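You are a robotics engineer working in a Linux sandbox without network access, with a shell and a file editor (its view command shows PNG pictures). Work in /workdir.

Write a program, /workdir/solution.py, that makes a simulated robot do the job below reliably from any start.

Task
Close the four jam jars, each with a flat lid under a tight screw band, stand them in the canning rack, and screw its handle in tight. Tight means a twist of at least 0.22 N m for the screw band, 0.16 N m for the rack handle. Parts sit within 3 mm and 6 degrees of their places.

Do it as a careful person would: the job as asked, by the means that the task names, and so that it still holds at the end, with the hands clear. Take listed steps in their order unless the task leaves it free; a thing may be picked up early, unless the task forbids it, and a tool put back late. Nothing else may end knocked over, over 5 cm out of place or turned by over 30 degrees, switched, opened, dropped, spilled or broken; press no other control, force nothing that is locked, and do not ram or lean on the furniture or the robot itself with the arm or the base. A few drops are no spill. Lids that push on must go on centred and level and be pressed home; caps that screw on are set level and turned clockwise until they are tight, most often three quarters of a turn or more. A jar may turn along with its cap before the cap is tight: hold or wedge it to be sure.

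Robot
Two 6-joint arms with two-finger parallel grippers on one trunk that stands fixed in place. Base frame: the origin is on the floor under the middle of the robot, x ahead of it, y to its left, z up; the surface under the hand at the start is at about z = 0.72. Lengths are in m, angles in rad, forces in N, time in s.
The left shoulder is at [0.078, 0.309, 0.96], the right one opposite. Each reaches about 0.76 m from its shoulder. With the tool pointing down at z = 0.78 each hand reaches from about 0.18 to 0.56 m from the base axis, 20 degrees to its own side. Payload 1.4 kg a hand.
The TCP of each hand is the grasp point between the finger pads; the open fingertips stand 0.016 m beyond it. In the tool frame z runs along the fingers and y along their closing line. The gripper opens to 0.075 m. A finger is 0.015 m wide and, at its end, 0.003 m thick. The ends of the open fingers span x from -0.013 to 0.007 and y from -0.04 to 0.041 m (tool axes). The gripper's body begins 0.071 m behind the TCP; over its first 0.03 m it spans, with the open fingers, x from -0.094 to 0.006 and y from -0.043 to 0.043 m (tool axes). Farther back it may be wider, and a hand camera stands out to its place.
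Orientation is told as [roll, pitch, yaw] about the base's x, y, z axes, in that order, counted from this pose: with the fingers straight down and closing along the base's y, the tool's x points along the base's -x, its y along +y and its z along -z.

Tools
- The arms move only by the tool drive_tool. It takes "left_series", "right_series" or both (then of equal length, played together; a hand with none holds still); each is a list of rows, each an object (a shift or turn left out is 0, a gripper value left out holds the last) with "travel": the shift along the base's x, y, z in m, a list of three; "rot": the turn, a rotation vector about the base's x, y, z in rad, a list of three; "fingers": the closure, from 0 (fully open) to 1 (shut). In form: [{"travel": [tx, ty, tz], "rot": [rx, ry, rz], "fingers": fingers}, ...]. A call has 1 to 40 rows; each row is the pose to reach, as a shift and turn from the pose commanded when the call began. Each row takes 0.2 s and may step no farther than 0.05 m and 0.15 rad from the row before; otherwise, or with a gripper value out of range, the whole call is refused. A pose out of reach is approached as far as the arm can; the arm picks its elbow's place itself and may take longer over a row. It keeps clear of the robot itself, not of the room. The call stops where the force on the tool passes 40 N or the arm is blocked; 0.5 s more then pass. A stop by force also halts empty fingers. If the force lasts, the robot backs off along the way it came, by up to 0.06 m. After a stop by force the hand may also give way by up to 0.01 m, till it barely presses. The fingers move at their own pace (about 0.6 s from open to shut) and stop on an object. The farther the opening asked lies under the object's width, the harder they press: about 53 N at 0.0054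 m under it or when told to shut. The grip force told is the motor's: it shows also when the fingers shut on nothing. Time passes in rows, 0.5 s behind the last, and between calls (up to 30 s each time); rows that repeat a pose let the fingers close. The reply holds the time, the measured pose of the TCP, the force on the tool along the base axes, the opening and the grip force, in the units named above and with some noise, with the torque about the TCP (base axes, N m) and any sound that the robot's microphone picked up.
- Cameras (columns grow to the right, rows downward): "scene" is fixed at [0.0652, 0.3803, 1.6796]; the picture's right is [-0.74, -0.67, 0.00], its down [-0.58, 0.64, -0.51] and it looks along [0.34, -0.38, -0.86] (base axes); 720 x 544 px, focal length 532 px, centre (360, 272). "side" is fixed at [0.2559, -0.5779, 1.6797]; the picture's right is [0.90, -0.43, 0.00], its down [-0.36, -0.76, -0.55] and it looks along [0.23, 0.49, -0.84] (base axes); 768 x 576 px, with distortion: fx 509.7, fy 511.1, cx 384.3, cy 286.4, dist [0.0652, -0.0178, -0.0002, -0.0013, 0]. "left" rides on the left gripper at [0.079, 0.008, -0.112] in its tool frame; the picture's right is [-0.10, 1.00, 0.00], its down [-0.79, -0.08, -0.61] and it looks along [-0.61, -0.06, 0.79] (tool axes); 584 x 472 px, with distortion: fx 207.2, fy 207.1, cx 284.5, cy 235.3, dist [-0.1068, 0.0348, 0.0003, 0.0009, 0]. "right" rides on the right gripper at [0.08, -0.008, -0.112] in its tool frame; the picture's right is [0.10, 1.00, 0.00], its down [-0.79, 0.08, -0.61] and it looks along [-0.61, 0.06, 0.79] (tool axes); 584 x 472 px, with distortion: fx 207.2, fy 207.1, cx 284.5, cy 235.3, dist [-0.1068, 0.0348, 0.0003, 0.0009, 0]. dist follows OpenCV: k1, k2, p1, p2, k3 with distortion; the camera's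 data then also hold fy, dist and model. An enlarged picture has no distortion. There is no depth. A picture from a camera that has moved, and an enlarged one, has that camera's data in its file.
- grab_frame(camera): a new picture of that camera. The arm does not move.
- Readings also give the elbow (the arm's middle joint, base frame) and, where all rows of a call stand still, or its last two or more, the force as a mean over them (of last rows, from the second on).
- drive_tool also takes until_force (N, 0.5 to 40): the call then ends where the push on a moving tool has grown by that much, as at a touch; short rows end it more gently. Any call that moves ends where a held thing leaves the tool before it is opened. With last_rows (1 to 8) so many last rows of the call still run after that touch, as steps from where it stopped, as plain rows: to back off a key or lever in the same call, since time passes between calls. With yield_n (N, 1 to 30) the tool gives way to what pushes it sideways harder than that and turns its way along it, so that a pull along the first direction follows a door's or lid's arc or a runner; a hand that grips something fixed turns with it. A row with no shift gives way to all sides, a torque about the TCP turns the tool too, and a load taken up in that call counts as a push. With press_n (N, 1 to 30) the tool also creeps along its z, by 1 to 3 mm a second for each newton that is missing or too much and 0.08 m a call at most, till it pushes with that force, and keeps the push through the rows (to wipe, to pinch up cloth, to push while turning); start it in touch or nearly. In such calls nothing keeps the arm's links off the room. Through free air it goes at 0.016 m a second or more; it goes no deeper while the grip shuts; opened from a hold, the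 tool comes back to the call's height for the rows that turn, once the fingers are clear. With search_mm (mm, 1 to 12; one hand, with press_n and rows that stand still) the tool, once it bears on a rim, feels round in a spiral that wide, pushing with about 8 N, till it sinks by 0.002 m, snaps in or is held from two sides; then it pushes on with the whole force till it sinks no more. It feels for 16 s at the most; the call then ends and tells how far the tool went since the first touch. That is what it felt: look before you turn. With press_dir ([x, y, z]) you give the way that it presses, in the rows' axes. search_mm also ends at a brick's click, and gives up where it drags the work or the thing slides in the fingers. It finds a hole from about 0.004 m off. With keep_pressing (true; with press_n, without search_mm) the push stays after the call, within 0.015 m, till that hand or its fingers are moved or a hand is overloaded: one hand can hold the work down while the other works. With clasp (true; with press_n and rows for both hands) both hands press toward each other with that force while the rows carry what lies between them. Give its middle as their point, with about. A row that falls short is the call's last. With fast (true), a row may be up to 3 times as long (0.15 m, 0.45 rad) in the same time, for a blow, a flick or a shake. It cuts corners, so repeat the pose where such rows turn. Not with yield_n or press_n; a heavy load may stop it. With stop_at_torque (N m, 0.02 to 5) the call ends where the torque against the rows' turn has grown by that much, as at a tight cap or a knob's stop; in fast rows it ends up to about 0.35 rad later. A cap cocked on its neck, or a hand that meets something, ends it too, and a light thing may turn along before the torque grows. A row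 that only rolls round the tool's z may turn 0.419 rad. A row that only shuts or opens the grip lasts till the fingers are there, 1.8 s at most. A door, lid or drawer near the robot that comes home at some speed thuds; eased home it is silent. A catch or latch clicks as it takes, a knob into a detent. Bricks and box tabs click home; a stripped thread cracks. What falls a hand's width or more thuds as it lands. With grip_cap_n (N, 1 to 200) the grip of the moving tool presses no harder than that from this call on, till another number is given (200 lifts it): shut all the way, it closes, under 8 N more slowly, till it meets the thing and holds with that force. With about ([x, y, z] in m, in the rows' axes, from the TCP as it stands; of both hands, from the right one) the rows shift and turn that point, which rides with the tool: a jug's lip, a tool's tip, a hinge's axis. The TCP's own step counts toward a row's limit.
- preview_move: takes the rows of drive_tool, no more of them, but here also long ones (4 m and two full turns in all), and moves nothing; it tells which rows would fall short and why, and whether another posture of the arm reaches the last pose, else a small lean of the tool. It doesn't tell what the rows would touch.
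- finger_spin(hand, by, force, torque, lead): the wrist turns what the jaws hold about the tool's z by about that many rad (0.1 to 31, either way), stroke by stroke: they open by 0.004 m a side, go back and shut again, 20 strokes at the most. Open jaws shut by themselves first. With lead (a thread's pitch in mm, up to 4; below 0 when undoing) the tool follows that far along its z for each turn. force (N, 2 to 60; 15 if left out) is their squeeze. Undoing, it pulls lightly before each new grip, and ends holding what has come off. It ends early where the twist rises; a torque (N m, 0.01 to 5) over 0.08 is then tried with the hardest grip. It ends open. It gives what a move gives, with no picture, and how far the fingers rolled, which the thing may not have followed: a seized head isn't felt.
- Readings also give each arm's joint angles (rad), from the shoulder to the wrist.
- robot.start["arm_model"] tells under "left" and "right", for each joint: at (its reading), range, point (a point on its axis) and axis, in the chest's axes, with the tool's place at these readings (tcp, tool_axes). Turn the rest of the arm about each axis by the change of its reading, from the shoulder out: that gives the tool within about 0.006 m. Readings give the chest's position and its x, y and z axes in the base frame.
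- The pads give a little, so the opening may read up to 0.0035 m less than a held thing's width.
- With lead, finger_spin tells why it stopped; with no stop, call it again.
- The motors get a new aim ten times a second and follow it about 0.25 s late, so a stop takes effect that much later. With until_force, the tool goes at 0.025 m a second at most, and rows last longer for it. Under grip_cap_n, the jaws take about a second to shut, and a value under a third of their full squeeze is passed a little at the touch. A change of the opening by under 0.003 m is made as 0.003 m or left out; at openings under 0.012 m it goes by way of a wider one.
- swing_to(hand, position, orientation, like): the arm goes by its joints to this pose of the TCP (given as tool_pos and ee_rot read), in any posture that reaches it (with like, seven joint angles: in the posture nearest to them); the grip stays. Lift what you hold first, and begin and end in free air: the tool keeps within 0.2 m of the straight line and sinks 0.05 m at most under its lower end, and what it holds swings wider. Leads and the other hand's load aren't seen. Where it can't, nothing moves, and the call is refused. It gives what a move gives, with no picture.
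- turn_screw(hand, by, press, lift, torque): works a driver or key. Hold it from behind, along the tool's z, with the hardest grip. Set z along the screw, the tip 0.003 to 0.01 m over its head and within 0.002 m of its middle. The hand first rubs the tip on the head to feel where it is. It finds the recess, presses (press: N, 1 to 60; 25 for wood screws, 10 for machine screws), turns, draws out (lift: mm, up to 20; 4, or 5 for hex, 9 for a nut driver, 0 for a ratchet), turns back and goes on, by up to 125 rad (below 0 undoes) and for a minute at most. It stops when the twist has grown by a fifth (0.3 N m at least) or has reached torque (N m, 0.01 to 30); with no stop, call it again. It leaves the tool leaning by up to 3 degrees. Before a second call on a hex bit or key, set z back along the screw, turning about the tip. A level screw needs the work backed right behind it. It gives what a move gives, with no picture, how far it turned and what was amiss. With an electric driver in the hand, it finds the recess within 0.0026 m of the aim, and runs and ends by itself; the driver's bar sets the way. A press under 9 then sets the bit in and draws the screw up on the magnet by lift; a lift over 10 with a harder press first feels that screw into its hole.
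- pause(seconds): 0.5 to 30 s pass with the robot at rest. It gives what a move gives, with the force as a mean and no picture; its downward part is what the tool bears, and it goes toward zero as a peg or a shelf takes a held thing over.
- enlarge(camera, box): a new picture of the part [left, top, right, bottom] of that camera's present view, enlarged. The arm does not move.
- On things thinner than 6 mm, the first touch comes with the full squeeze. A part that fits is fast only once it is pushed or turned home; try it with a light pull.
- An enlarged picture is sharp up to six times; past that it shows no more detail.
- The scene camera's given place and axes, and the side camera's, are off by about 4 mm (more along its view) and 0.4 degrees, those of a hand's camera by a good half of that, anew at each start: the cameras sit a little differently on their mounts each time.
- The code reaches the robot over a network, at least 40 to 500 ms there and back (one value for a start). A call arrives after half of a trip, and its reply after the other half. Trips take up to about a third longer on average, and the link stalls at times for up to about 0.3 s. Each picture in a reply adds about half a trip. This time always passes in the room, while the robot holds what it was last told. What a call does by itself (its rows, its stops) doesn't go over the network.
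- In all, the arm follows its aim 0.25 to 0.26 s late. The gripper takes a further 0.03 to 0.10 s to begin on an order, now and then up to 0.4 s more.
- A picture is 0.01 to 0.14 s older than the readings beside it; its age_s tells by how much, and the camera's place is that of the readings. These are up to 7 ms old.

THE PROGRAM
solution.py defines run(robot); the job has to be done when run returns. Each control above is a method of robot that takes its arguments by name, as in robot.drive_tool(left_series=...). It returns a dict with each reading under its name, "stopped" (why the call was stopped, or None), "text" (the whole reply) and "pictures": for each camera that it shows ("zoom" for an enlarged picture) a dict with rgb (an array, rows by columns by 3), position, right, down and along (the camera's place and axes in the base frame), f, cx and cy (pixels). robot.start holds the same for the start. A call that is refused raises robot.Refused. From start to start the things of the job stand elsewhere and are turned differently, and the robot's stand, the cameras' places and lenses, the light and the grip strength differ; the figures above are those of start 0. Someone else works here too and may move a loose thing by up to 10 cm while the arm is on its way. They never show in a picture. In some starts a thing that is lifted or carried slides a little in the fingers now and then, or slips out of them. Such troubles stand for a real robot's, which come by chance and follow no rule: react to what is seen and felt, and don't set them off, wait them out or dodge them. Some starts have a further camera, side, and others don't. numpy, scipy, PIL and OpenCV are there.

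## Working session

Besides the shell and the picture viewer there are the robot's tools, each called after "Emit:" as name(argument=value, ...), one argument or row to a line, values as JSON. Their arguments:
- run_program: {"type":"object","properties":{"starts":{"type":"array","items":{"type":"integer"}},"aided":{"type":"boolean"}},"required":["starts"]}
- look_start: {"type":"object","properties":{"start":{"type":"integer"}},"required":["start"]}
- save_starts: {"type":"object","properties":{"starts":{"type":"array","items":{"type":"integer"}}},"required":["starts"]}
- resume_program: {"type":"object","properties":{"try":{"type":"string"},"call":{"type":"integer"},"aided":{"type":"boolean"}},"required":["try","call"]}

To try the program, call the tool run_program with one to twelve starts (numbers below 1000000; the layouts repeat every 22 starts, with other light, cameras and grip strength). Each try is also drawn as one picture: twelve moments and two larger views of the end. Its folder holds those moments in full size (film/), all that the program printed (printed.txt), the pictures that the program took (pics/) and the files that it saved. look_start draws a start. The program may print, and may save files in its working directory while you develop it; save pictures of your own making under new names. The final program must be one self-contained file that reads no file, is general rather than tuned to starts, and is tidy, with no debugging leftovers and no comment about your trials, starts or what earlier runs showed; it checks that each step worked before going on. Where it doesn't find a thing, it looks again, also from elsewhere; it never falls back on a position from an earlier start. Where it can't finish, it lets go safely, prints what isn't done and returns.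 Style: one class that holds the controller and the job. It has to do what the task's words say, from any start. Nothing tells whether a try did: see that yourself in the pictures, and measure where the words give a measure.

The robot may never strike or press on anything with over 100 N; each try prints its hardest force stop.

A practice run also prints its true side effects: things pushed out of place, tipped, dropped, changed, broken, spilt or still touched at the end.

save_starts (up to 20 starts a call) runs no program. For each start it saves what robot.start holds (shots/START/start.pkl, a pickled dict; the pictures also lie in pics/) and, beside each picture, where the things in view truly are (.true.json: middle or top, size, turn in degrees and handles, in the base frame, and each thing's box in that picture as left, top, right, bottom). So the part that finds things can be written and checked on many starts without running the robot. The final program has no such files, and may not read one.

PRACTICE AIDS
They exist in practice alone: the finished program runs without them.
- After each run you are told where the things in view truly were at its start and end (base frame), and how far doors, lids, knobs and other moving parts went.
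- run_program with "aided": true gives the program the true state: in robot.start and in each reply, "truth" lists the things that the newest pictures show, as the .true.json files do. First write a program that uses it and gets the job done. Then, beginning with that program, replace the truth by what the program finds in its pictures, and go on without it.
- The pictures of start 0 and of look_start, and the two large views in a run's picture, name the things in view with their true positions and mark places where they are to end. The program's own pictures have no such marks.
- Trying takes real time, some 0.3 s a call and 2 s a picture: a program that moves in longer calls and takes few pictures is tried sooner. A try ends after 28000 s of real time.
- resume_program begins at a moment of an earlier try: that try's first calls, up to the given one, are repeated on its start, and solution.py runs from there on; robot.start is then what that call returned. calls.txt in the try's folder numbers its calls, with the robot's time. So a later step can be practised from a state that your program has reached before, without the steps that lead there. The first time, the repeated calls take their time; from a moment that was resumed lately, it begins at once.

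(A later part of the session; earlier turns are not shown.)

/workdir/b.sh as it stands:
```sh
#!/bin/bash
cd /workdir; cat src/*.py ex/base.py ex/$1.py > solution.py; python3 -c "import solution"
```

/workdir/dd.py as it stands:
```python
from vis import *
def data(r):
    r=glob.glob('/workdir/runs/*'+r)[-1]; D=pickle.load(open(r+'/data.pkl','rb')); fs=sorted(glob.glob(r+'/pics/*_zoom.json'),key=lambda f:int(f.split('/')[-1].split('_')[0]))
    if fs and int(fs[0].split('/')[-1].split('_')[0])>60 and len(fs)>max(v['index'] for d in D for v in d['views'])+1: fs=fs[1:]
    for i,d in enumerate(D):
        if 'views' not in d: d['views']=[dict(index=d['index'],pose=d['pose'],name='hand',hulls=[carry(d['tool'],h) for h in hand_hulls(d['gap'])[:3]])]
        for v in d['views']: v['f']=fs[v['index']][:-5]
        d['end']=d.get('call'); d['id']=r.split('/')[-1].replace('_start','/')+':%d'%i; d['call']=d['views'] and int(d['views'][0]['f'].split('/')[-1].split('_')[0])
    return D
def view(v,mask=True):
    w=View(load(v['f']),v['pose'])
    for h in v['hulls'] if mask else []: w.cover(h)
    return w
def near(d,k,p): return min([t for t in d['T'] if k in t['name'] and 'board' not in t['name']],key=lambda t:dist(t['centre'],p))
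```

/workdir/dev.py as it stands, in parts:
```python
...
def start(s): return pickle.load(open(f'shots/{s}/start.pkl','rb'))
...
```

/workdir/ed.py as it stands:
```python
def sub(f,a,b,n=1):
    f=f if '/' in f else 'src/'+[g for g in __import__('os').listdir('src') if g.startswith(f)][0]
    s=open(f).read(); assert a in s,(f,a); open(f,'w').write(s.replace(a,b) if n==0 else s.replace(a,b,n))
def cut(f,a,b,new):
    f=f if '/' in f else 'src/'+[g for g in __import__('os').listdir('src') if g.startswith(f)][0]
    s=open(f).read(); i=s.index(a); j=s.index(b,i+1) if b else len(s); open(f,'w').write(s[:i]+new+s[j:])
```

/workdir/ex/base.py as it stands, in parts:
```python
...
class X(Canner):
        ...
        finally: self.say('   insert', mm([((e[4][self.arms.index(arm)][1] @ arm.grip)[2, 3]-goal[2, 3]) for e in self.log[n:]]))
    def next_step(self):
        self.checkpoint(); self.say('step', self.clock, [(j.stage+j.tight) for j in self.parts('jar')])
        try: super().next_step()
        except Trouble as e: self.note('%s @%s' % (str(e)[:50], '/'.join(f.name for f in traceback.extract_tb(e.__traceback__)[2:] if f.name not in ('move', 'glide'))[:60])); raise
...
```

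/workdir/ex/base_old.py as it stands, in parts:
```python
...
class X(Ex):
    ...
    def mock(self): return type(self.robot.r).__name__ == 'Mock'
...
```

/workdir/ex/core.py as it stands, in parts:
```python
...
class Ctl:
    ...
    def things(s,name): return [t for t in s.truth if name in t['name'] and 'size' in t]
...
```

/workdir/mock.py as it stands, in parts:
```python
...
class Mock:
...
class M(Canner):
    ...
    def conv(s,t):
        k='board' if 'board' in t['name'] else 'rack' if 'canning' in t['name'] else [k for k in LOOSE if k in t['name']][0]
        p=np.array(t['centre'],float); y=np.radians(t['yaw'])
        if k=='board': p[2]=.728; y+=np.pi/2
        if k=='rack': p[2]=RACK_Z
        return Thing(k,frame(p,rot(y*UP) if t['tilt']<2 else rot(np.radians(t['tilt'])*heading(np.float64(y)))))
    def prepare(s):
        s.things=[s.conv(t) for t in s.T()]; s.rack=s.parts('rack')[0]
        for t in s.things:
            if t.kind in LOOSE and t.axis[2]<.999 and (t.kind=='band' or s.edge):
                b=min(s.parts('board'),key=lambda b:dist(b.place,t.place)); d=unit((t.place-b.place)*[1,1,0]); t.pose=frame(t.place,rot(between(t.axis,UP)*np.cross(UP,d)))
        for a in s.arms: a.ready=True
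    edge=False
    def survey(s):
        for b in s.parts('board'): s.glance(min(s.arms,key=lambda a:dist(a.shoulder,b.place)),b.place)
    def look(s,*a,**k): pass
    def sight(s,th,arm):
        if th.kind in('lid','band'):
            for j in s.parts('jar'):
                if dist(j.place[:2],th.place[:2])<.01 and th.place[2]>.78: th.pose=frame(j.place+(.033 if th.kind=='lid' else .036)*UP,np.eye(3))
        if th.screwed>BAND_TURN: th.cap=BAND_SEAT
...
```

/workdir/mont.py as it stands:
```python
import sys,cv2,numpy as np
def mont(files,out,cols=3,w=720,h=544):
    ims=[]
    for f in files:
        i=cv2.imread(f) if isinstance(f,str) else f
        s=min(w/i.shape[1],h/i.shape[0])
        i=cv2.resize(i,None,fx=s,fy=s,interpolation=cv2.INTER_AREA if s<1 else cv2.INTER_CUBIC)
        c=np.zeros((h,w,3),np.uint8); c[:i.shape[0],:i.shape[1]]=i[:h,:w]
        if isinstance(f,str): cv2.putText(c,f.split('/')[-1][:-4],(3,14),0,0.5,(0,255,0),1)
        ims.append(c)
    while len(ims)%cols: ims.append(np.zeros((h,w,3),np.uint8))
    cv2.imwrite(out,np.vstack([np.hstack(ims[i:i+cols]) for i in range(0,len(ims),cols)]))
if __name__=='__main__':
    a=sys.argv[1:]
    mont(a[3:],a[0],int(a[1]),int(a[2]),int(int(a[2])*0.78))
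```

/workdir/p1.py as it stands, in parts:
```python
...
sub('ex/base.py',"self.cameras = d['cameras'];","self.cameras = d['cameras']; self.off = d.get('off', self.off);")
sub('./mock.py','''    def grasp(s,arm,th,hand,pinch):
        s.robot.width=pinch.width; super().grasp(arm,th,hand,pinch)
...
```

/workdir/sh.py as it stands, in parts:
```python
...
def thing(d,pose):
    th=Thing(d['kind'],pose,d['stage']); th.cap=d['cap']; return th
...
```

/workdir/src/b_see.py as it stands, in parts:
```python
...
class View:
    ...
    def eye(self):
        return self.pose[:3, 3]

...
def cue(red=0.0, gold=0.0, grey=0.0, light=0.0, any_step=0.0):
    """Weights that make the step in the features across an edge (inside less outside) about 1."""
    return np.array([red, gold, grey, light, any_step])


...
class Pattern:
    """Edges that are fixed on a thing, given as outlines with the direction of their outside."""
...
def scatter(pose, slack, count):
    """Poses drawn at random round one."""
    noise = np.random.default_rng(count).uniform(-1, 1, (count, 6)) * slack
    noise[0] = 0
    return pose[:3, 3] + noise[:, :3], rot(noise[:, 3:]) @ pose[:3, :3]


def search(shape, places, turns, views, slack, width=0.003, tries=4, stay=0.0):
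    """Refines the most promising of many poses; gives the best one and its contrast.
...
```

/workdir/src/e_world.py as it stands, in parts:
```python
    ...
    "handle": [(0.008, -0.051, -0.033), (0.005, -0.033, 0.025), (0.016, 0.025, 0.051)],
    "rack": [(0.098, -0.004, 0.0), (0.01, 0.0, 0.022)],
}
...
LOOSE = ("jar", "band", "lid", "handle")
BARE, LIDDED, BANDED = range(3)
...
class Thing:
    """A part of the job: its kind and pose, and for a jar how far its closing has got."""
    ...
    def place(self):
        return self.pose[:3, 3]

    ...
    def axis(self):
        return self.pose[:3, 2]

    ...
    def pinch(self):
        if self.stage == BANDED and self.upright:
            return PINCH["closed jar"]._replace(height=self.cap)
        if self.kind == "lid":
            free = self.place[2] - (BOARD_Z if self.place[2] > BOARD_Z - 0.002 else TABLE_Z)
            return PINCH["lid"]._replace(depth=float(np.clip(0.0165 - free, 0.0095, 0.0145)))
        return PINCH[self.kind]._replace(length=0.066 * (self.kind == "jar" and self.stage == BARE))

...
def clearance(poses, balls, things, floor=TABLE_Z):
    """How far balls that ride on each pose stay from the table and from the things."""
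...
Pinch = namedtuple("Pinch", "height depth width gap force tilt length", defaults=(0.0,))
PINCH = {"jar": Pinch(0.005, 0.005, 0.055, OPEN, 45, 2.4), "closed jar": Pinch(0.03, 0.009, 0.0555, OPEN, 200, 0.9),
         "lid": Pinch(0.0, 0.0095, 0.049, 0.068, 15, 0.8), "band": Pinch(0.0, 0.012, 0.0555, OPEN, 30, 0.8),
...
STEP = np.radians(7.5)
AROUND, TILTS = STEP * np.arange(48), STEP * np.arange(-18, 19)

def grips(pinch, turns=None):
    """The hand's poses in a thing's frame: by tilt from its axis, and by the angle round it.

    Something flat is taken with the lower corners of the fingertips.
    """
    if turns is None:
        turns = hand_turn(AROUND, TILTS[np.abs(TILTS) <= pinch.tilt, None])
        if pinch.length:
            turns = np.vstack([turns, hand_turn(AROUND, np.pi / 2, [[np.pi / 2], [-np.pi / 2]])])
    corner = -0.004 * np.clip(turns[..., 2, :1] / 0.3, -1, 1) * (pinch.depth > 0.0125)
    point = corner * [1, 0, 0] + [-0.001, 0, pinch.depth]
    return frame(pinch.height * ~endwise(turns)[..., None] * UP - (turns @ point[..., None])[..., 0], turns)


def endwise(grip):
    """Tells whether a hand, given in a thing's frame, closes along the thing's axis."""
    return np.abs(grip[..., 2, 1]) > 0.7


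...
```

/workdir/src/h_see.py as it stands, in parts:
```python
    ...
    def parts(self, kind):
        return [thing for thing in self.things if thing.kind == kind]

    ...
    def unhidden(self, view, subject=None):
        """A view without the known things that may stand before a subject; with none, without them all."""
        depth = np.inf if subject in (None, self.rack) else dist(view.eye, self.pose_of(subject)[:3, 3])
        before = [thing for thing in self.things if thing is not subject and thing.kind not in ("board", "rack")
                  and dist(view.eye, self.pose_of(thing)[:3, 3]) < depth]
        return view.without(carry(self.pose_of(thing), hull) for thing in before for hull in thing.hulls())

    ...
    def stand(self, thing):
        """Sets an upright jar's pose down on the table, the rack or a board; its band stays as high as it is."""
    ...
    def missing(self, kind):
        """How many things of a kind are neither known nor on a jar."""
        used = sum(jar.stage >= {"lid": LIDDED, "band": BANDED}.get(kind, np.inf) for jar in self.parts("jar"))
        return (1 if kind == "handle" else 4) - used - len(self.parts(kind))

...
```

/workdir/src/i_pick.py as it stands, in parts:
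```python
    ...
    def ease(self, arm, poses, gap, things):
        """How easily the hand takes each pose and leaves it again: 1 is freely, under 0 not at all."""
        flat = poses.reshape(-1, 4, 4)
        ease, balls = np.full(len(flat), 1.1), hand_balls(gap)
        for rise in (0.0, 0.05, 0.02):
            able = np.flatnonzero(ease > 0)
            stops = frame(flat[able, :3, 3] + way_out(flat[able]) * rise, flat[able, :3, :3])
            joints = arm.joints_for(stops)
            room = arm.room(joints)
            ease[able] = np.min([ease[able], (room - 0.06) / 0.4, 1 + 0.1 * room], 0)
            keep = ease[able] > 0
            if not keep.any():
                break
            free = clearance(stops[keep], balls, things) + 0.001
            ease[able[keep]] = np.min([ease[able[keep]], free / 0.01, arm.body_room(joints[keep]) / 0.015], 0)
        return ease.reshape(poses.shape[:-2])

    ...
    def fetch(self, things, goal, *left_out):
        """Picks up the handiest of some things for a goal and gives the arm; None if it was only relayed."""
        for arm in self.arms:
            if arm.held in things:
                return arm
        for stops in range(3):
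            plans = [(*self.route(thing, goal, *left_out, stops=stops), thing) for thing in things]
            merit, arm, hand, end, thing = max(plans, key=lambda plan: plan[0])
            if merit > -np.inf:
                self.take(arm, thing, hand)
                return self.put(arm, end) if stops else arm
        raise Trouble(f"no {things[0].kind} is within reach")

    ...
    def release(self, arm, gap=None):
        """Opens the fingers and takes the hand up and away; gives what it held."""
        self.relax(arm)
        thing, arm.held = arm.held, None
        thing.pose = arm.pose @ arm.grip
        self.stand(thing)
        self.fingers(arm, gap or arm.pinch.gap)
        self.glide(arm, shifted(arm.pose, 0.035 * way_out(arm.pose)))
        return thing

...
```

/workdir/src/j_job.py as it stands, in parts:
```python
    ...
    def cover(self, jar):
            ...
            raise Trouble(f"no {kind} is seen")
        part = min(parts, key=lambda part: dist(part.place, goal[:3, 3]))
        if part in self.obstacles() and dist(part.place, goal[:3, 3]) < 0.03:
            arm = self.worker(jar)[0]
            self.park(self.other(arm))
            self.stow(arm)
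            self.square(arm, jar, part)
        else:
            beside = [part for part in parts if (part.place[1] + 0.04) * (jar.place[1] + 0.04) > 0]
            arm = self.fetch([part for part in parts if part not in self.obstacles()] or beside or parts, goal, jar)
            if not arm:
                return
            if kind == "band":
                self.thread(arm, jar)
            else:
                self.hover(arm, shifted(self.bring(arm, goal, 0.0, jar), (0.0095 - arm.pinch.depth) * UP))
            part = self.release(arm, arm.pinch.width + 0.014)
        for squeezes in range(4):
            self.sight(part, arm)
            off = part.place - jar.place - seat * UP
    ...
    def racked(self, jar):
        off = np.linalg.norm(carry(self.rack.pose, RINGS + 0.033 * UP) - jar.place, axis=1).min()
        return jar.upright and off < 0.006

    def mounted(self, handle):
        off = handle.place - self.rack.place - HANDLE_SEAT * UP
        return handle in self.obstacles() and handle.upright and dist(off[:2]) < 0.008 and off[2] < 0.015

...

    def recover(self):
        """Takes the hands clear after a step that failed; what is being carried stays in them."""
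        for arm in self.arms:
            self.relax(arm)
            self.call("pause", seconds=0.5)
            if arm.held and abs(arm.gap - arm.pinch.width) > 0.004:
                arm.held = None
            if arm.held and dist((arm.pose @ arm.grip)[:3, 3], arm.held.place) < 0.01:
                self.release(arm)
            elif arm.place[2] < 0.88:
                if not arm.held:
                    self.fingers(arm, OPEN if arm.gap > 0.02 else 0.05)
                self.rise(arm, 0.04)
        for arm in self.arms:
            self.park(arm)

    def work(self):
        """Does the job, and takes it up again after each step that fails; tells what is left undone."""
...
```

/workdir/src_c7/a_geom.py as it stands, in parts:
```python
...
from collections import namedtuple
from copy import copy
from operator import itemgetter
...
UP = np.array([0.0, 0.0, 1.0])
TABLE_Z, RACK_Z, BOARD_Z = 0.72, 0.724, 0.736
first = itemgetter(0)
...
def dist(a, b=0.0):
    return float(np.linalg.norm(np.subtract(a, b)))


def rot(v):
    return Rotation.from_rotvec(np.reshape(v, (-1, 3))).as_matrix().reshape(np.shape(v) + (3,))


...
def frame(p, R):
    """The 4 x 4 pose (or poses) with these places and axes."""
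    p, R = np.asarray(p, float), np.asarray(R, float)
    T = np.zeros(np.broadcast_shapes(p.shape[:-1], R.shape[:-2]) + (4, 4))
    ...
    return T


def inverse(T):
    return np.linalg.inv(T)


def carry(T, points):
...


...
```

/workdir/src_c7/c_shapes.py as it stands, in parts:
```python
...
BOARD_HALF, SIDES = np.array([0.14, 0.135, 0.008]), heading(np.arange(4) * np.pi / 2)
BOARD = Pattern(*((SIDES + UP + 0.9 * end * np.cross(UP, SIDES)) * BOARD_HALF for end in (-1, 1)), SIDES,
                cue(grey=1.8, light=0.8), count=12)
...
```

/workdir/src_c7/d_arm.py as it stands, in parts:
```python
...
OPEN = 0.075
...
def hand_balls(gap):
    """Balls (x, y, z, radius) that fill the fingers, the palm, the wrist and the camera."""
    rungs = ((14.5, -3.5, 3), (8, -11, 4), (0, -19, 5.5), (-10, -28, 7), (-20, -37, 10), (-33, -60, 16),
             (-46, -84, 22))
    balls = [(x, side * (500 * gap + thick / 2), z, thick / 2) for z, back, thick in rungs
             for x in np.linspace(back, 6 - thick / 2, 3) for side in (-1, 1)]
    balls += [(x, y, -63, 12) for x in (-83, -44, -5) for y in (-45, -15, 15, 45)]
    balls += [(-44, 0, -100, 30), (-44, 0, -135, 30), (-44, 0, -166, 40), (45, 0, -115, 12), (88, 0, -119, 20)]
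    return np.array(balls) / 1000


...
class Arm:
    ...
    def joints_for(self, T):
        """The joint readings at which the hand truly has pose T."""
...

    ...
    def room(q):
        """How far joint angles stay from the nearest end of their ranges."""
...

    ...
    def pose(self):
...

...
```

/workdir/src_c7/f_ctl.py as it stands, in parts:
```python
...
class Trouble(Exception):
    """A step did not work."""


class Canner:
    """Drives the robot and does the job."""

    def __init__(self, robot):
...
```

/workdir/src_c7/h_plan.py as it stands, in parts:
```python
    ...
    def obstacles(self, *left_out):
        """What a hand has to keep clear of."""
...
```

View /workdir/v/a.png

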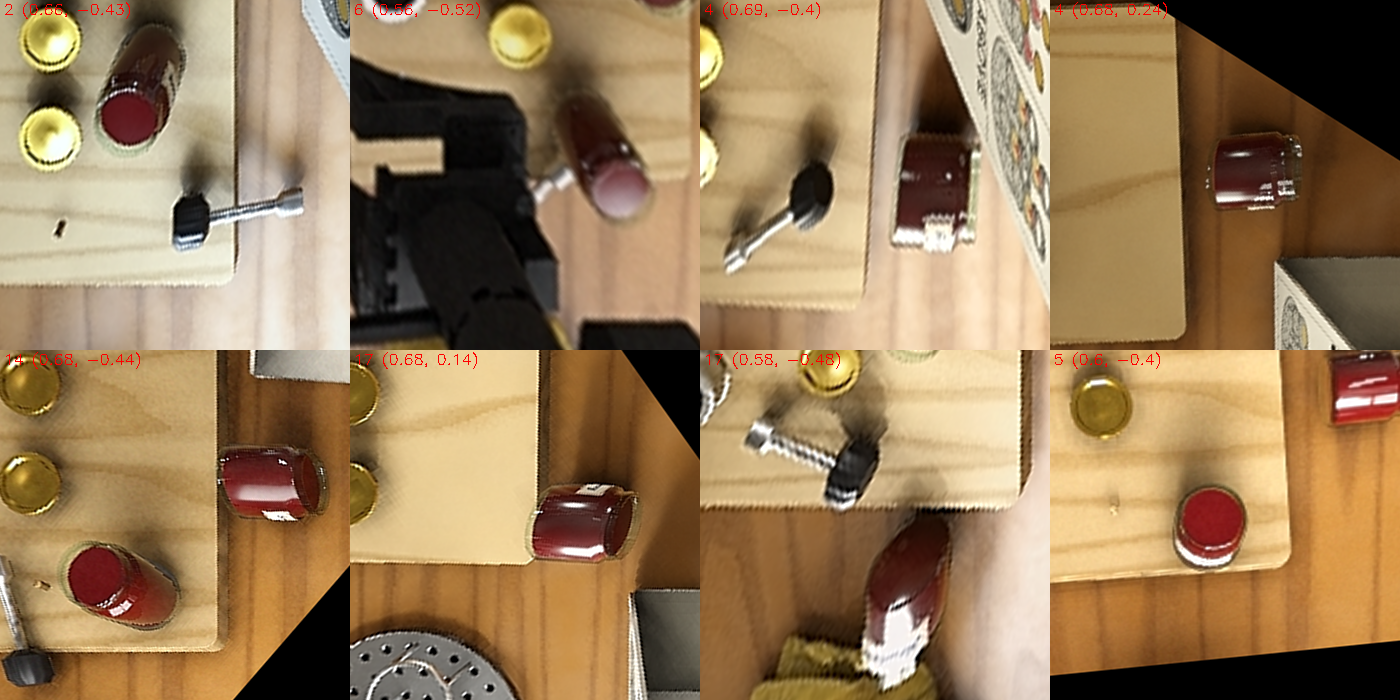

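```bash
cd /workdir; cat > p2.py <<'E'
from ed import *
sub('./mock.py','''        return Thing(k,frame(p,rot(y*UP) if''','''        for (x0,y0),b in {(.708,-.469):185,(.575,-.563):220,(.714,.245):5,(.757,-.403):-2,(.631,-.427):43,(.543,-.515):-78,(.732,.141):8,(.613,-.533):-95,(.536,-.419):-25}.items():
            if dist(p[:2],(x0,y0))<.004: y=np.radians(b+90)
        p[0]+=s.DX
        return Thing(k,frame(p,rot(y*UP) if''')
sub('./mock.py','    edge=False','    edge=False; DX=float(__import__("os").environ.get("DX",0))')
sub('e_world','np.arange(-18, 19)','np.arange(-21, 22)')
sub('e_world','OPEN, 45, 2.4)','OPEN, 45, 2.8)')
sub('e_world','''    Something flat is taken with the lower corners of the fingertips.
''','''    Something flat is taken with the lower corners of the fingertips, and a jar from below by its lower end.
''')
sub('e_world','''    return frame(pinch.height * ~endwise(turns)[..., None] * UP - (turns @ point[..., None])[..., 0], turns)''','''    height = np.where(endwise(turns), 0.0, pinch.height - 0.025 * (turns[..., 2, 2] > 0.65) * (pinch.length > 0))
    return frame(height[..., None] * UP - (turns @ point[..., None])[..., 0], turns)''')
E
python3 p2.py && ./b.sh go && export OMP_NUM_THREADS=1 && (timeout 550 python3 mock.py v 2 4 6 > m1.txt 2>&1 & timeout 550 python3 mock.py v 14 17 > m2.txt 2>&1; wait; cat m1.txt m2.txt | uniq -c | sed 's/[lr] \(lid\|band\)[^;]*; //g; s/[lr] jar [^;]*lean0; //g')
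```

```text
      1 l jar [0.63 0.26 0.77] lean30; r jar [ 0.64 -0.35  0.77] lean30; l jar [0.69 0.01 0.75] lean52; l jar [ 0.49 -0.2   0.75] lean44; r jar [ 0.3  -0.39  0.75] lean23; r jar [ 0.3  -0.22  0.75] lean23; l jar [0.3  0.15 0.75] lean37; l jar [0.3  0.26 0.75] lean23; r handle [ 0.71 -0.47  0.74] lean43; r handle [ 0.5  -0.08  0.79] lean7; stroke 188 r handle [ 0.5  -0.08  0.79] lean7; stroke 188 == mock 2 [] calls 405 clock 1145 cpu 6
      1 l jar [ 0.62 -0.08  0.75] lean52; l jar [0.71 0.24 0.75] lean45; l jar [0.29 0.14 0.75] lean37; Trying again: no jar is within reach
      6 Trying again: no jar is within reach
      1 == mock 4 ["4 jars aren't closed tight", "4 jars aren't in the rack", "the handle isn't screwed in tight"] calls 100 clock 302 cpu 27
      1 r jar [ 0.62 -0.5   0.77] lean37; l jar [0.65 0.18 0.77] lean38; r jar [ 0.66 -0.34  0.77] lean38; r jar [ 0.66 -0.13  0.75] lean45; r jar [ 0.28 -0.45  0.75] lean15; l jar [0.3  0.15 0.75] lean23; l jar [0.3  0.26 0.75] lean37; r handle [ 0.57 -0.56  0.74] lean22; r handle [ 0.45 -0.14  0.79] lean0; stroke 188 r handle [ 0.45 -0.14  0.79] lean1; stroke 188 == mock 6 [] calls 402 clock 1141 cpu 6
      1 l jar [0.57 0.25 0.77] lean15; r jar [ 0.65 -0.49  0.77] lean37; l jar [0.67 0.06 0.77] lean45; Trying again: no jar is within reach
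      6 Trying again: no jar is within reach
      1 == mock 14 ["4 jars aren't closed tight", "4 jars aren't in the rack", "the handle isn't screwed in tight"] calls 97 clock 292 cpu 24
      1 r jar [ 0.66 -0.26  0.77] lean37; r jarEND [ 0.61 -0.53  0.75] lean35; r jar [ 0.33 -0.16  0.75] lean52; l jar [0.73 0.14 0.75] lean47; r jar [ 0.33 -0.06  0.75] lean37; r jar [ 0.3  -0.22  0.75] lean38; l jar [0.28 0.17 0.75] lean38; r jar [ 0.3  -0.37  0.75] lean23; l jar [0.3  0.26 0.75] lean30; r handle [ 0.54 -0.42  0.75] lean13; l handle [ 0.33 -0.16  0.73] lean24; r handle [ 0.57 -0.06  0.79] lean45; stroke 120 r handle [ 0.57 -0.06  0.78] lean44; stroke 120 == mock 17 [] calls 433 clock 1249 cpu 10
```

```bash
cd /workdir; cat > t47.py <<'E'
from mock import *
for n in (4,14):
    c=M(Mock(n)); c.prepare(); arm=c.arms[1]
    jar=max(c.parts('jar'),key=lambda j:j.place[0]); print(jar.place,jar.axis.round(2),[ (b.place.round(3)) for b in c.parts('board')])
    H=(jar.pose@grips(jar.pinch)).reshape(-1,4,4); q=arm.joints_for(H); room=arm.room(q); cl=clearance(H,hand_balls(OPEN),c.obstacles(jar)); lean=np.degrees(np.arccos(-H[:,2,2]))
    for lo in range(35,70,5):
        k=(lean>=lo)&(lean<lo+5)&(abs(H[:,2,1])<.2)&(H[:,0,2]>.4)&(H[:,2,0]<0)
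        if k.any(): i=np.flatnonzero(k)[np.argmax(q[k,2])]; print(lo,'lean %.1f elbow %.2f room %.2f clear %.4f'%(lean[i],q[i,2],room[i],cl[i]),H[i,:3,3].round(3),H[i,:3,0].round(2))
print(c.robot.start['arm_model']['right'])
E
python3 t47.py
```

```text
[ 0.757 -0.403  0.747] [ 1.   -0.03 -0.  ] [array([0.51 , 0.232, 0.728]), array([ 0.562, -0.375,  0.728])]
35 lean 38.5 elbow 0.24 room -0.16 clear 0.0083 [ 0.758 -0.404  0.75 ] [-0.79  0.13 -0.6 ]
45 lean 45.8 elbow 0.24 room -0.16 clear 0.0050 [ 0.733 -0.403  0.75 ] [-0.7   0.14 -0.7 ]
50 lean 52.7 elbow 0.80 room 0.40 clear -0.0123 [ 0.732 -0.402  0.749] [-0.61 -0.05 -0.79]
60 lean 60.2 elbow 1.03 room 0.63 clear -0.0240 [ 0.732 -0.402  0.749] [-0.5  -0.07 -0.86]
65 lean 67.6 elbow 1.17 room 0.76 clear -0.0276 [ 0.732 -0.402  0.748] [-0.39 -0.08 -0.92]
[ 0.757 -0.405  0.747] [ 1.   -0.03 -0.  ] [array([0.543, 0.158, 0.728]), array([ 0.563, -0.4  ,  0.728])]
35 lean 38.5 elbow 0.24 room -0.16 clear 0.0083 [ 0.758 -0.406  0.75 ] [-0.79  0.13 -0.6 ]
45 lean 45.8 elbow 0.24 room -0.16 clear 0.0027 [ 0.733 -0.405  0.75 ] [-0.7   0.14 -0.7 ]
50 lean 52.7 elbow 0.79 room 0.39 clear -0.0163 [ 0.732 -0.404  0.749] [-0.61 -0.05 -0.79]
60 lean 60.2 elbow 1.03 room 0.63 clear -0.0240 [ 0.732 -0.404  0.749] [-0.5  -0.07 -0.86]
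65 lean 67.6 elbow 1.17 room 0.76 clear -0.0276 [ 0.732 -0.404  0.748] [-0.39 -0.08 -0.92]
{'at': [0.12165, 0.02705, 0.0, 1.63729, 1.46503, 1.5605, 0.12043], 'range': [[-2.58309, 3.01942], [-1.53589, 2.05949], [0.0, 0.0], [0.03491, 3.05433], [-1.53589, 1.53589], [0.03491, 3.10669], [-2.05949, 2.05949]], 'point': [[0.06, -0.3, -0.0409], [0.0798, -0.2975, 0.0], [0.0798, -0.2975, 0.0], [0.0869, -0.2967, 0.2639], [0.3346, -0.2664, 0.3007], [0.3747, -0.2615, 0.2272], [0.3359, -0.2659, 0.1915]], 'axis': [[0.0, 0.0, 1.0], [-0.1213, 0.9926, 0.0], [0.0, 0.0, 0.0], [-0.1213, 0.9926, 0.0], [-0.1213, 0.9926, 0.0], [-0.9925, -0.1213, -0.0121], [0.0108, 0.0118, -0.9999]], 'slides': [False, False, False, False, False, False, False], 'tcp': [0.2933, -0.2644, 0.06], 'tool_axes': [[-0.9999, -0.0012, -0.0108], [-0.0014, 0.9999, 0.0118], [0.0108, 0.0118, -0.9999]]}
```

```bash
cd /workdir; cat > p2.py <<'E'
from ed import *
sub('d_arm','(88, 0, -119, 20)','(88, 0, -119, 17)')
sub('e_world','AROUND, TILTS = STEP * np.arange(48), STEP * np.arange(-18, 19)','''AROUND = STEP * np.arange(48)
TILTS = STEP * np.r_[-19.5:-17.9:0.25, -17:18, 18:19.6:0.25]''')
cut('e_world','    corner = -0.004','def endwise','''    from_below = (turns[..., 2, 2:] > 0.72) * (pinch.length > 0)
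    depth = np.where(from_below, 0.0126, pinch.depth)
    corner = -0.004 * np.clip(turns[..., 2, :1] / 0.3, -1, 1) * (pinch.depth > 0.0125)
    point = (corner - 0.001) * [1, 0, 0] + depth * UP
    height = np.where(endwise(turns)[..., None], 0.0, pinch.height - 0.025 * from_below)
    return frame(height * UP - (turns @ point[..., None])[..., 0], turns)


''')
sub('e_world','0.0126, pinch.depth','0.011, pinch.depth')
sub('./t47.py','range(35,70,5)','range(43,58,2)');sub('./t47.py','lo+5','lo+2');sub('./t47.py',"print(c.robot.start['arm_model']['right'])",'')
E
python3 p2.py; ./b.sh go; python3 t47.py; ls runs/024_start66/film | head -20
```

```text
[ 0.757 -0.403  0.747] [ 1.   -0.03 -0.  ] [array([0.51 , 0.232, 0.728]), array([ 0.562, -0.375,  0.728])]
35 lean 38.5 elbow 0.24 room -0.16 clear 0.0083 [ 0.758 -0.404  0.75 ] [-0.79  0.13 -0.6 ]
45 lean 45.8 elbow 0.24 room -0.16 clear 0.0080 [ 0.733 -0.403  0.75 ] [-0.7   0.14 -0.7 ]
50 lean 52.7 elbow 0.80 room 0.40 clear -0.0093 [ 0.732 -0.402  0.749] [-0.61 -0.05 -0.79]
60 lean 60.2 elbow 1.03 room 0.63 clear -0.0210 [ 0.732 -0.402  0.749] [-0.5  -0.07 -0.86]
65 lean 67.6 elbow 1.17 room 0.76 clear -0.0246 [ 0.732 -0.402  0.748] [-0.39 -0.08 -0.92]
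[ 0.757 -0.405  0.747] [ 1.   -0.03 -0.  ] [array([0.543, 0.158, 0.728]), array([ 0.563, -0.4  ,  0.728])]
35 lean 38.5 elbow 0.24 room -0.16 clear 0.0083 [ 0.758 -0.406  0.75 ] [-0.79  0.13 -0.6 ]
45 lean 45.8 elbow 0.24 room -0.16 clear 0.0057 [ 0.733 -0.405  0.75 ] [-0.7   0.14 -0.7 ]
50 lean 52.7 elbow 0.79 room 0.39 clear -0.0133 [ 0.732 -0.404  0.749] [-0.61 -0.05 -0.79]
60 lean 60.2 elbow 1.03 room 0.63 clear -0.0210 [ 0.732 -0.404  0.749] [-0.5  -0.07 -0.86]
65 lean 67.6 elbow 1.17 room 0.76 clear -0.0246 [ 0.732 -0.404  0.748] [-0.39 -0.08 -0.92]
{'at': [0.12165, 0.02705, 0.0, 1.63729, 1.46503, 1.5605, 0.12043], 'range': [[-2.58309, 3.01942], [-1.53589, 2.05949], [0.0, 0.0], [0.03491, 3.05433], [-1.53589, 1.53589], [0.03491, 3.10669], [-2.05949, 2.05949]], 'point': [[0.06, -0.3, -0.0409], [0.0798, -0.2975, 0.0], [0.0798, -0.2975, 0.0], [0.0869, -0.2967, 0.2639], [0.3346, -0.2664, 0.3007], [0.3747, -0.2615, 0.2272], [0.3359, -0.2659, 0.1915]], 'axis': [[0.0, 0.0, 1.0], [-0.1213, 0.9926, 0.0], [0.0, 0.0, 0.0], [-0.1213, 0.9926, 0.0], [-0.1213, 0.9926, 0.0], [-0.9925, -0.1213, -0.0121], [0.0108, 0.0118, -0.9999]], 'slides': [False, False, False, False, False, False, False], 'tcp': [0.2933, -0.2644, 0.06], 'tool_axes': [[-0.9999, -0.0012, -0.0108], [-0.0014, 0.9999, 0.0118], [0.0108, 0.0118, -0.9999]]}
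00_0s.png
01_50s.png
02_82s.png
03_131s.png
04_196s.png
05_286s.png
06_357s.png
07_501s.png
08_629s.png
09_865s.png
10_1013s.png
11_1134s.pngTraceback (most recent call last):
  File "/workdir/p2.py", line 3, in <module>
    sub('e_world','AROUND, TILTS = STEP * np.arange(48), STEP * np.arange(-18, 19)','''AROUND = STEP * np.arange(48)
    ~~~^^^^^^^^^^^^^^^^^^^^^^^^^^^^^^^^^^^^^^^^^^^^^^^^^^^^^^^^^^^^^^^^^^^^^^^^^^^^^^^^^^^^^^^^^^^^^^^^^^^^^^^^^^^^^
    TILTS = STEP * np.r_[-19.5:-17.9:0.25, -17:18, 18:19.6:0.25]''')
    ^^^^^^^^^^^^^^^^^^^^^^^^^^^^^^^^^^^^^^^^^^^^^^^^^^^^^^^^^^^^^^^^
  File "/workdir/ed.py", line 3, in sub
    s=open(f).read(); assert a in s,(f,a); open(f,'w').write(s.replace(a,b) if n==0 else s.replace(a,b,n))
                             ^^^^^^
AssertionError: ('src/e_world.py', 'AROUND, TILTS = STEP * np.arange(48), STEP * np.arange(-18, 19)')
```

```bash
cd /workdir; sed -i "2d; s/np.arange(-18, 19)','''AROUND/np.arange(-21, 22)','''AROUND/" p2.py; python3 p2.py; ./b.sh go; python3 t47.py; cat > t48.py <<'E'
from dd import *
from mont import mont
ims=[]
for r in ('024_start66','024_start67','024_start69','024_start72'):
    D=data(r)
    for d in [d for d in D if d['tag']=='sight' and d['kind']=='band' and d['found'][2,3]<.76][1:3]:
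        ims.append(cv2.imread(d['views'][0]['f']+'.png'))
mont(ims[:8],'v/a.png',4,350,280)
E
python3 t48.py
```

```text
[ 0.757 -0.403  0.747] [ 1.   -0.03 -0.  ] [array([0.51 , 0.232, 0.728]), array([ 0.562, -0.375,  0.728])]
45 lean 46.9 elbow 0.47 room 0.07 clear 0.0055 [ 0.728 -0.402  0.754] [-0.68  0.05 -0.73]
47 lean 49.0 elbow 0.69 room 0.29 clear 0.0000 [ 0.728 -0.401  0.753] [-0.66 -0.05 -0.75]
49 lean 50.8 elbow 0.79 room 0.39 clear -0.0050 [ 0.728 -0.401  0.753] [-0.64 -0.05 -0.77]
51 lean 52.7 elbow 0.86 room 0.46 clear -0.0099 [ 0.728 -0.401  0.753] [-0.61 -0.05 -0.79]
53 lean 54.6 elbow 0.93 room 0.53 clear -0.0137 [ 0.728 -0.401  0.753] [-0.58 -0.06 -0.81]
55 lean 56.4 elbow 0.99 room 0.59 clear -0.0138 [ 0.727 -0.401  0.752] [-0.56 -0.06 -0.83]
[ 0.757 -0.405  0.747] [ 1.   -0.03 -0.  ] [array([0.543, 0.158, 0.728]), array([ 0.563, -0.4  ,  0.728])]
45 lean 46.9 elbow 0.46 room 0.06 clear 0.0049 [ 0.728 -0.404  0.754] [-0.68  0.05 -0.73]
47 lean 49.0 elbow 0.68 room 0.28 clear -0.0003 [ 0.728 -0.403  0.753] [-0.66 -0.05 -0.75]
49 lean 50.8 elbow 0.78 room 0.38 clear -0.0054 [ 0.728 -0.403  0.753] [-0.64 -0.05 -0.77]
51 lean 52.7 elbow 0.86 room 0.46 clear -0.0105 [ 0.728 -0.403  0.753] [-0.61 -0.05 -0.79]
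53 lean 54.6 elbow 0.93 room 0.53 clear -0.0156 [ 0.728 -0.403  0.753] [-0.58 -0.06 -0.81]
55 lean 56.4 elbow 0.99 room 0.59 clear -0.0172 [ 0.727 -0.403  0.752] [-0.56 -0.06 -0.83]
```

View /workdir/v/a.png

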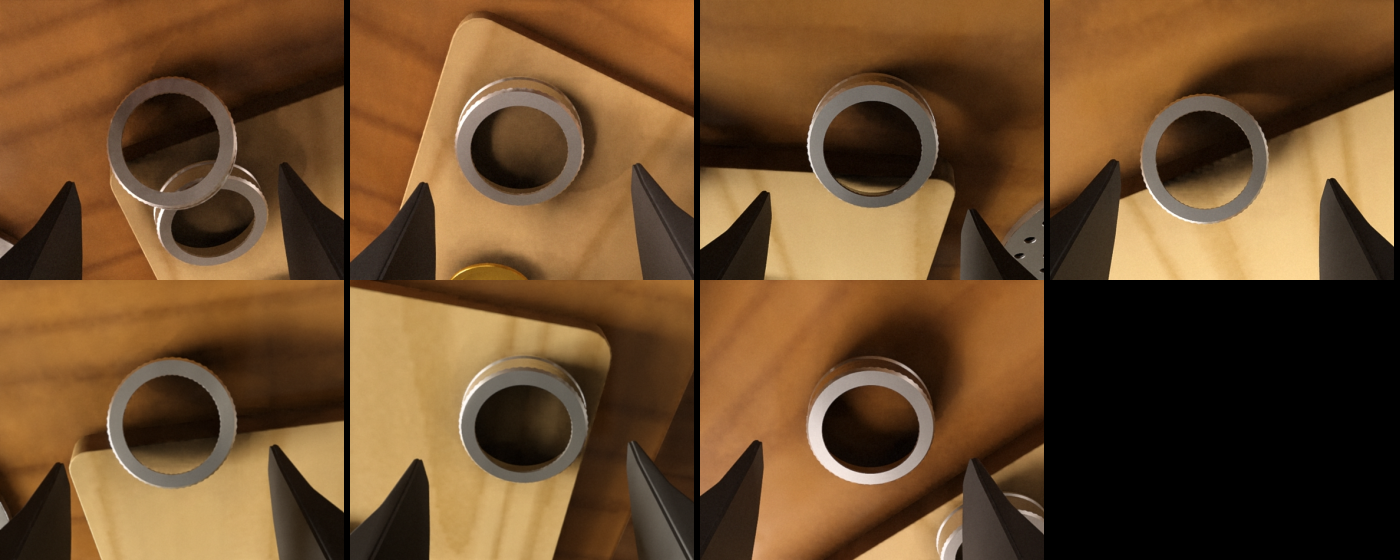

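```bash
cd /workdir; cat > t48.py <<'E'
from dd import *
from mont import mont
ims=[]
for r in ('024_start66','024_start72','024_start67','024_start74'):
    try: D=data(r)
    except Exception as e: continue
    S=[d for d in D if d['tag']=='survey' and len(d['views'])>3]
    ims.append(cv2.imread(S[-1]['views'][3]['f']+'.png'))
mont(ims[:4],'v/a.png',2,600,480)
E
python3 t48.py; ls runs | grep 024
```

```text
024_start66
024_start67
024_start69
024_start71
024_start72
024_start74
```

View /workdir/v/a.png

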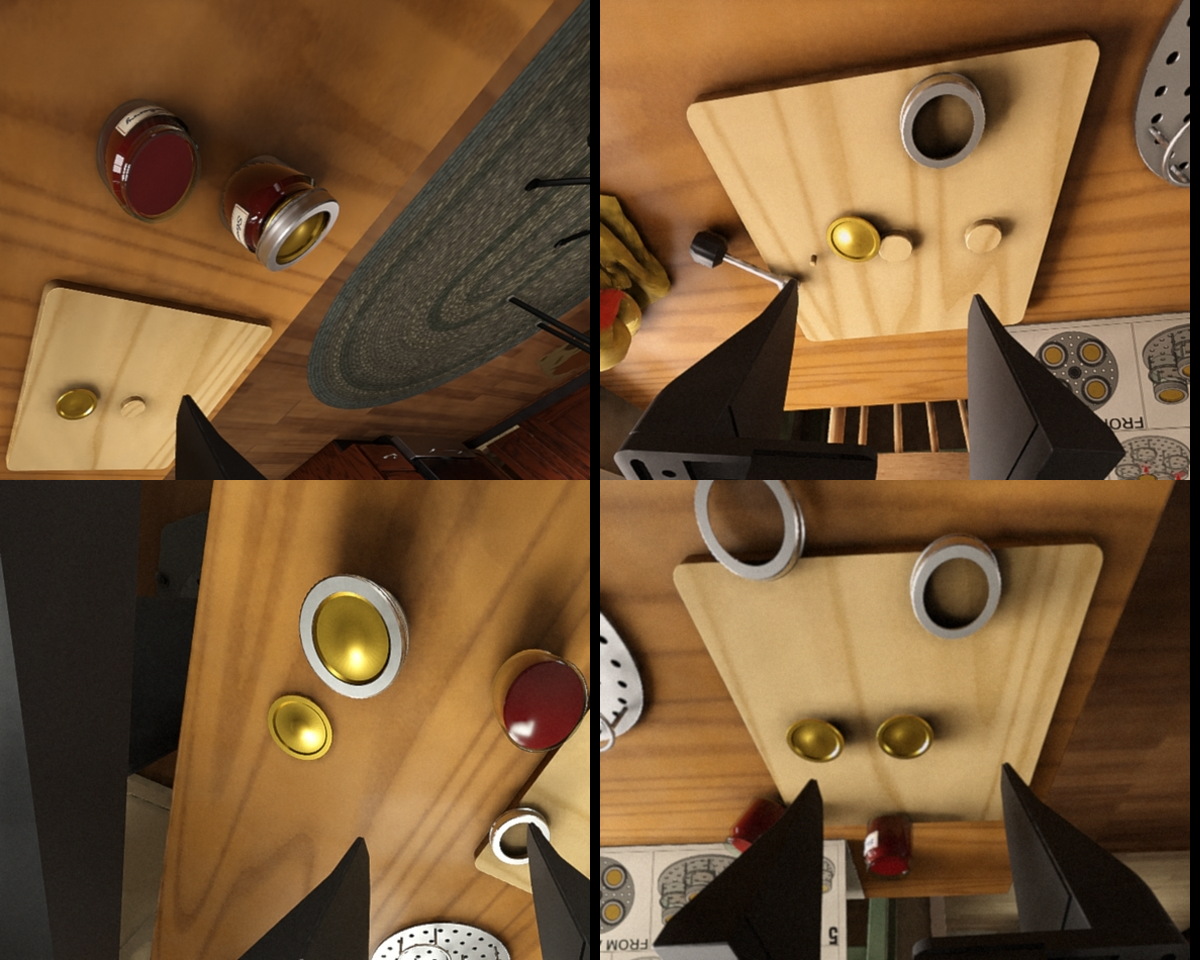

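```bash
cd /workdir; cat > p2.py <<'E'
from ed import *
sub('e_world','''    "rack": [(0.098''','''    "pedestal": [(0.016, -0.011, -0.002)],
    "rack": [(0.098''')
sub('h_see','''thing.kind not in ("board", "rack")
''','''thing.kind in LOOSE
''')
sub('h_see','''                self.stand(thing)
''','''                self.stand(thing)
                if kind == "lid" and not lost and thing.upright and 0.744 < thing.place[2] < 0.75:
                    self.things.append(Thing("pedestal", thing.pose))
''')
sub('f_ctl','''    """A step did not work."""
''','''    """A step did not work."""


class OutOfReach(Trouble):
    """No hand can get at a thing as matters stand."""
''')
sub('i_pick','raise Trouble(f"no {things[0].kind} is within','raise OutOfReach(f"no {things[0].kind} is within')
sub('i_pick','clearance(stops[keep], balls, things) + 0.001','clearance(stops[keep], balls, things) + 0.001 + 0.0007 * self.troubles')
cut('j_job','    def next_step','    def recover','''    def steps_left(self):
        """The steps that may be taken next, each with its thing, the most fitting first."""
        jars = sorted(self.parts("jar"), key=lambda jar: (not jar.upright, jar.place[0]))
        open_jars = [jar for jar in jars if not jar.tight]
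        ready = sorted(filter(self.on_bench, open_jars), key=lambda jar: -jar.stage)
        loose = [jar for jar in jars if not self.racked(jar)]
        if open_jars:
            return ([(self.bench, jar) for jar in open_jars if jar not in ready]
                    + [(self.screw_on if jar.stage == BANDED else self.cover, jar) for jar in ready])
        if self.missing("jar"):
            raise Trouble("a jar isn't seen")
        if loose:
            return [(self.rack_jar, loose)]
        if self.missing("handle"):
            raise Trouble("the handle isn't seen")
        return [(self.screw_in if self.mounted(handle) else self.mount, handle) for handle in self.parts("handle")]

    def next_step(self):
        """Takes the first step that is within reach."""
        *steps, (last, thing) = self.steps_left()
        for step, other in steps:
            with suppress(OutOfReach):
                return step(other)
        return last(thing)

''')
sub('a_geom','from copy import copy','from contextlib import suppress\nfrom copy import copy')
sub('j_job','''            beside = [part for part in parts if (part.place[1] + 0.04) * (jar.place[1] + 0.04) > 0]
            arm = self.fetch([part for part in parts if part not in self.obstacles()] or beside or parts, goal, jar)
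''','''            beside = [part for part in parts if (part.place[1] + 0.04) * (jar.place[1] + 0.04) > 0]
            in_hand = [part for part in parts if part not in self.obstacles()]
            arm = self.fetch(in_hand or (self.troubles < 2 and beside) or parts, goal, jar)
''')
E
python3 p2.py; ./b.sh go; export OMP_NUM_THREADS=1; (DX=0.006 timeout 550 python3 mock.py v 4 > m1.txt 2>&1 & timeout 550 python3 mock.py v 14 > m2.txt 2>&1; wait; cat m1.txt m2.txt | uniq -c | sed 's/[lr] \(band\)[^;]*; //g; s/[lr] jar [^;]*lean0; //g')
cat > t49.py <<'E'
from dd import *
import time
def board2(views, side, mode):
    guess = frame([0.55, 0.3 * side, BOARD_Z - BOARD_HALF[2]], np.eye(3))
    poses = scatter(guess, [0.13, 0.25, 0, 0, 0, 0.7], 5000); slack=[0.03, 0.03, 1e-4, 1e-4, 1e-4, 0.2]
    pose,sc=search(BOARD, *poses, views, slack, 0.012, 6)
    if mode==1:
        pose,sc=search(BOARD, *scatter(pose,[.02,.02,0,0,0,.06],600), views, slack, 0.003, 4)
    return pose,sc
for r in sorted(glob.glob('runs/024_*')+glob.glob('runs/023_*')):
    D=data(r[5:]); d=D[0]
    if d['tag']!='survey': continue
    V=[view(v) for v in d['views'][:3]]; T=[t for t in d['T'] if 'size' in t]; rack=[P for k,s,P in d['others'] if k=='rack'][0]; off=(rack[:3,3]-[t for t in T if 'canning' in t['name']][0]['centre'])[:2]
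    s=r[5:]+str(V[0].eye.round(2))
    for side in (1,-1):
        for mode in (0,1):
            P,sc=board2(V,side,mode); B=[t for t in T if 'board' in t['name'] and t['centre'][1]*side>0]
            if B: s+=' | %s %.2f'%(((P[:2,3]-off-B[0]['centre'][:2])*1e3).round(),sc)
    print(s)
E
python3 t49.py
```

```text
      1 r jar [ 0.63 -0.08  0.75] lean52; l jar [0.72 0.24 0.75] lean46; r jar [0.29 0.06 0.75] lean52; r jar [ 0.76 -0.4   0.75] lean50; r jar [ 0.31 -0.18  0.75] lean37; l lid [0.52 0.16 0.75] lean0; r lid [ 0.57 -0.3   0.75] lean0; r lid [ 0.56 -0.38  0.75] lean0; l lid [0.51 0.24 0.75] lean0; r jar [ 0.3  -0.43  0.75] lean15; r jar [ 0.3  -0.3   0.75] lean8; l jar [0.3  0.26 0.75] lean15; r handle [ 0.64 -0.43  0.75] lean53; l handle [0.29 0.14 0.73] lean24; r handle [ 0.43 -0.07  0.79] lean0; stroke 188 r handle [ 0.42 -0.07  0.79] lean1; stroke 188 == mock 4 [] calls 440 clock 1249 cpu 10
      1 l jar [0.57 0.25 0.77] lean15; r jar [ 0.65 -0.49  0.77] lean37; l jar [0.67 0.06 0.77] lean45; r jar [ 0.76 -0.4   0.75] lean48; r jar [ 0.29 -0.16  0.75] lean37; r lid [ 0.56 -0.32  0.75] lean0; l lid [0.54 0.16 0.75] lean0; r lid [ 0.56 -0.4   0.75] lean0; l lid [0.55 0.08 0.75] lean7; r jar [ 0.3  -0.37  0.75] lean8; l jar [0.3  0.15 0.75] lean15; l jar [0.3  0.26 0.75] lean30; r handle [ 0.54 -0.52  0.74] lean20; r handle [ 0.29 -0.14  0.73] lean24; r handle [ 0.44 -0.14  0.79] lean0; stroke 188 r handle [ 0.44 -0.14  0.79] lean1; stroke 188 == mock 14 [] calls 422 clock 1200 cpu 8
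023_start54[ 1.02 -0.39  1.6 ]
024_start66[0.12 0.43 1.68] | [-1.  1.] 0.86 | [-1.  1.] 0.86 | [-1.  2.] 0.65 | [-1.  2.] 0.65
024_start67[ 1.18 -0.47  1.39] | [  1. -14.] 0.64 | [  1. -14.] 0.64 | [ 0. -1.] 0.82 | [ 0. -1.] 0.82
024_start69[ 0.99 -0.18  1.63] | [ 0. -5.] 0.72 | [ 0. -5.] 0.72 | [0. 0.] 0.72 | [0. 0.] 0.72
024_start71[0.56 0.8  1.45] | [1. 1.] 0.79 | [1. 1.] 0.79 | [-1.  3.] 0.60 | [-1.  2.] 0.60
024_start72[0.08 0.38 1.74] | [-1.  0.] 0.94 | [-1.  0.] 0.94 | [-1.  1.] 0.82 | [-1.  1.] 0.82
024_start74[-0.1   0.51  1.88] | [-2.  1.] 0.76 | [-2.  1.] 0.76 | [0. 2.] 0.81 | [0. 2.] 0.81
```

```bash
cd /workdir; python3 - <<'E'
from ed import *
sub('./t49.py',"        pose,sc=search(BOARD, *scatter(pose,[.02,.02,0,0,0,.06],600), views, slack, 0.003, 4)","""        facing = SIDES @ carry(inverse(pose), views[0].eye) > 0.2
        outs = np.vstack([SIDES, SIDES[facing]]); ups = np.r_[np.ones(4), -np.ones(facing.sum())][:, None] * UP
        P = Pattern(*((outs + ups + 0.9 * end * np.cross(UP, outs)) * BOARD_HALF for end in (-1, 1)), outs, cue(grey=.6, light=0.3, any_step=1.2), count=12)
        pose,sc=search(P, *scatter(pose,[.02,.02,0,0,0,.02],600), views, slack, 0.002, 4)""")
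E
python3 t49.py
```

```text
023_start54[ 1.02 -0.39  1.6 ]
024_start66[0.12 0.43 1.68] | [-1.  1.] 0.86 | [-1.  1.] 0.77 | [-1.  2.] 0.65 | [-1.  1.] 0.70
024_start67[ 1.18 -0.47  1.39] | [  1. -14.] 0.64 | [ 1. -0.] 0.63 | [ 0. -1.] 0.82 | [ 0. -1.] 0.74
024_start69[ 0.99 -0.18  1.63] | [ 0. -5.] 0.72 | [0. 0.] 0.75 | [0. 0.] 0.72 | [0. 0.] 0.70
024_start71[0.56 0.8  1.45] | [1. 1.] 0.79 | [1. 1.] 0.90 | [-1.  3.] 0.60 | [-2.  2.] 0.78
024_start72[0.08 0.38 1.74] | [-1.  0.] 0.94 | [-1.  0.] 0.80 | [-1.  1.] 0.82 | [-1.  1.] 0.80
024_start74[-0.1   0.51  1.88] | [-2.  1.] 0.76 | [-2.  1.] 0.74 | [0. 2.] 0.81 | [0. 1.] 0.78
```

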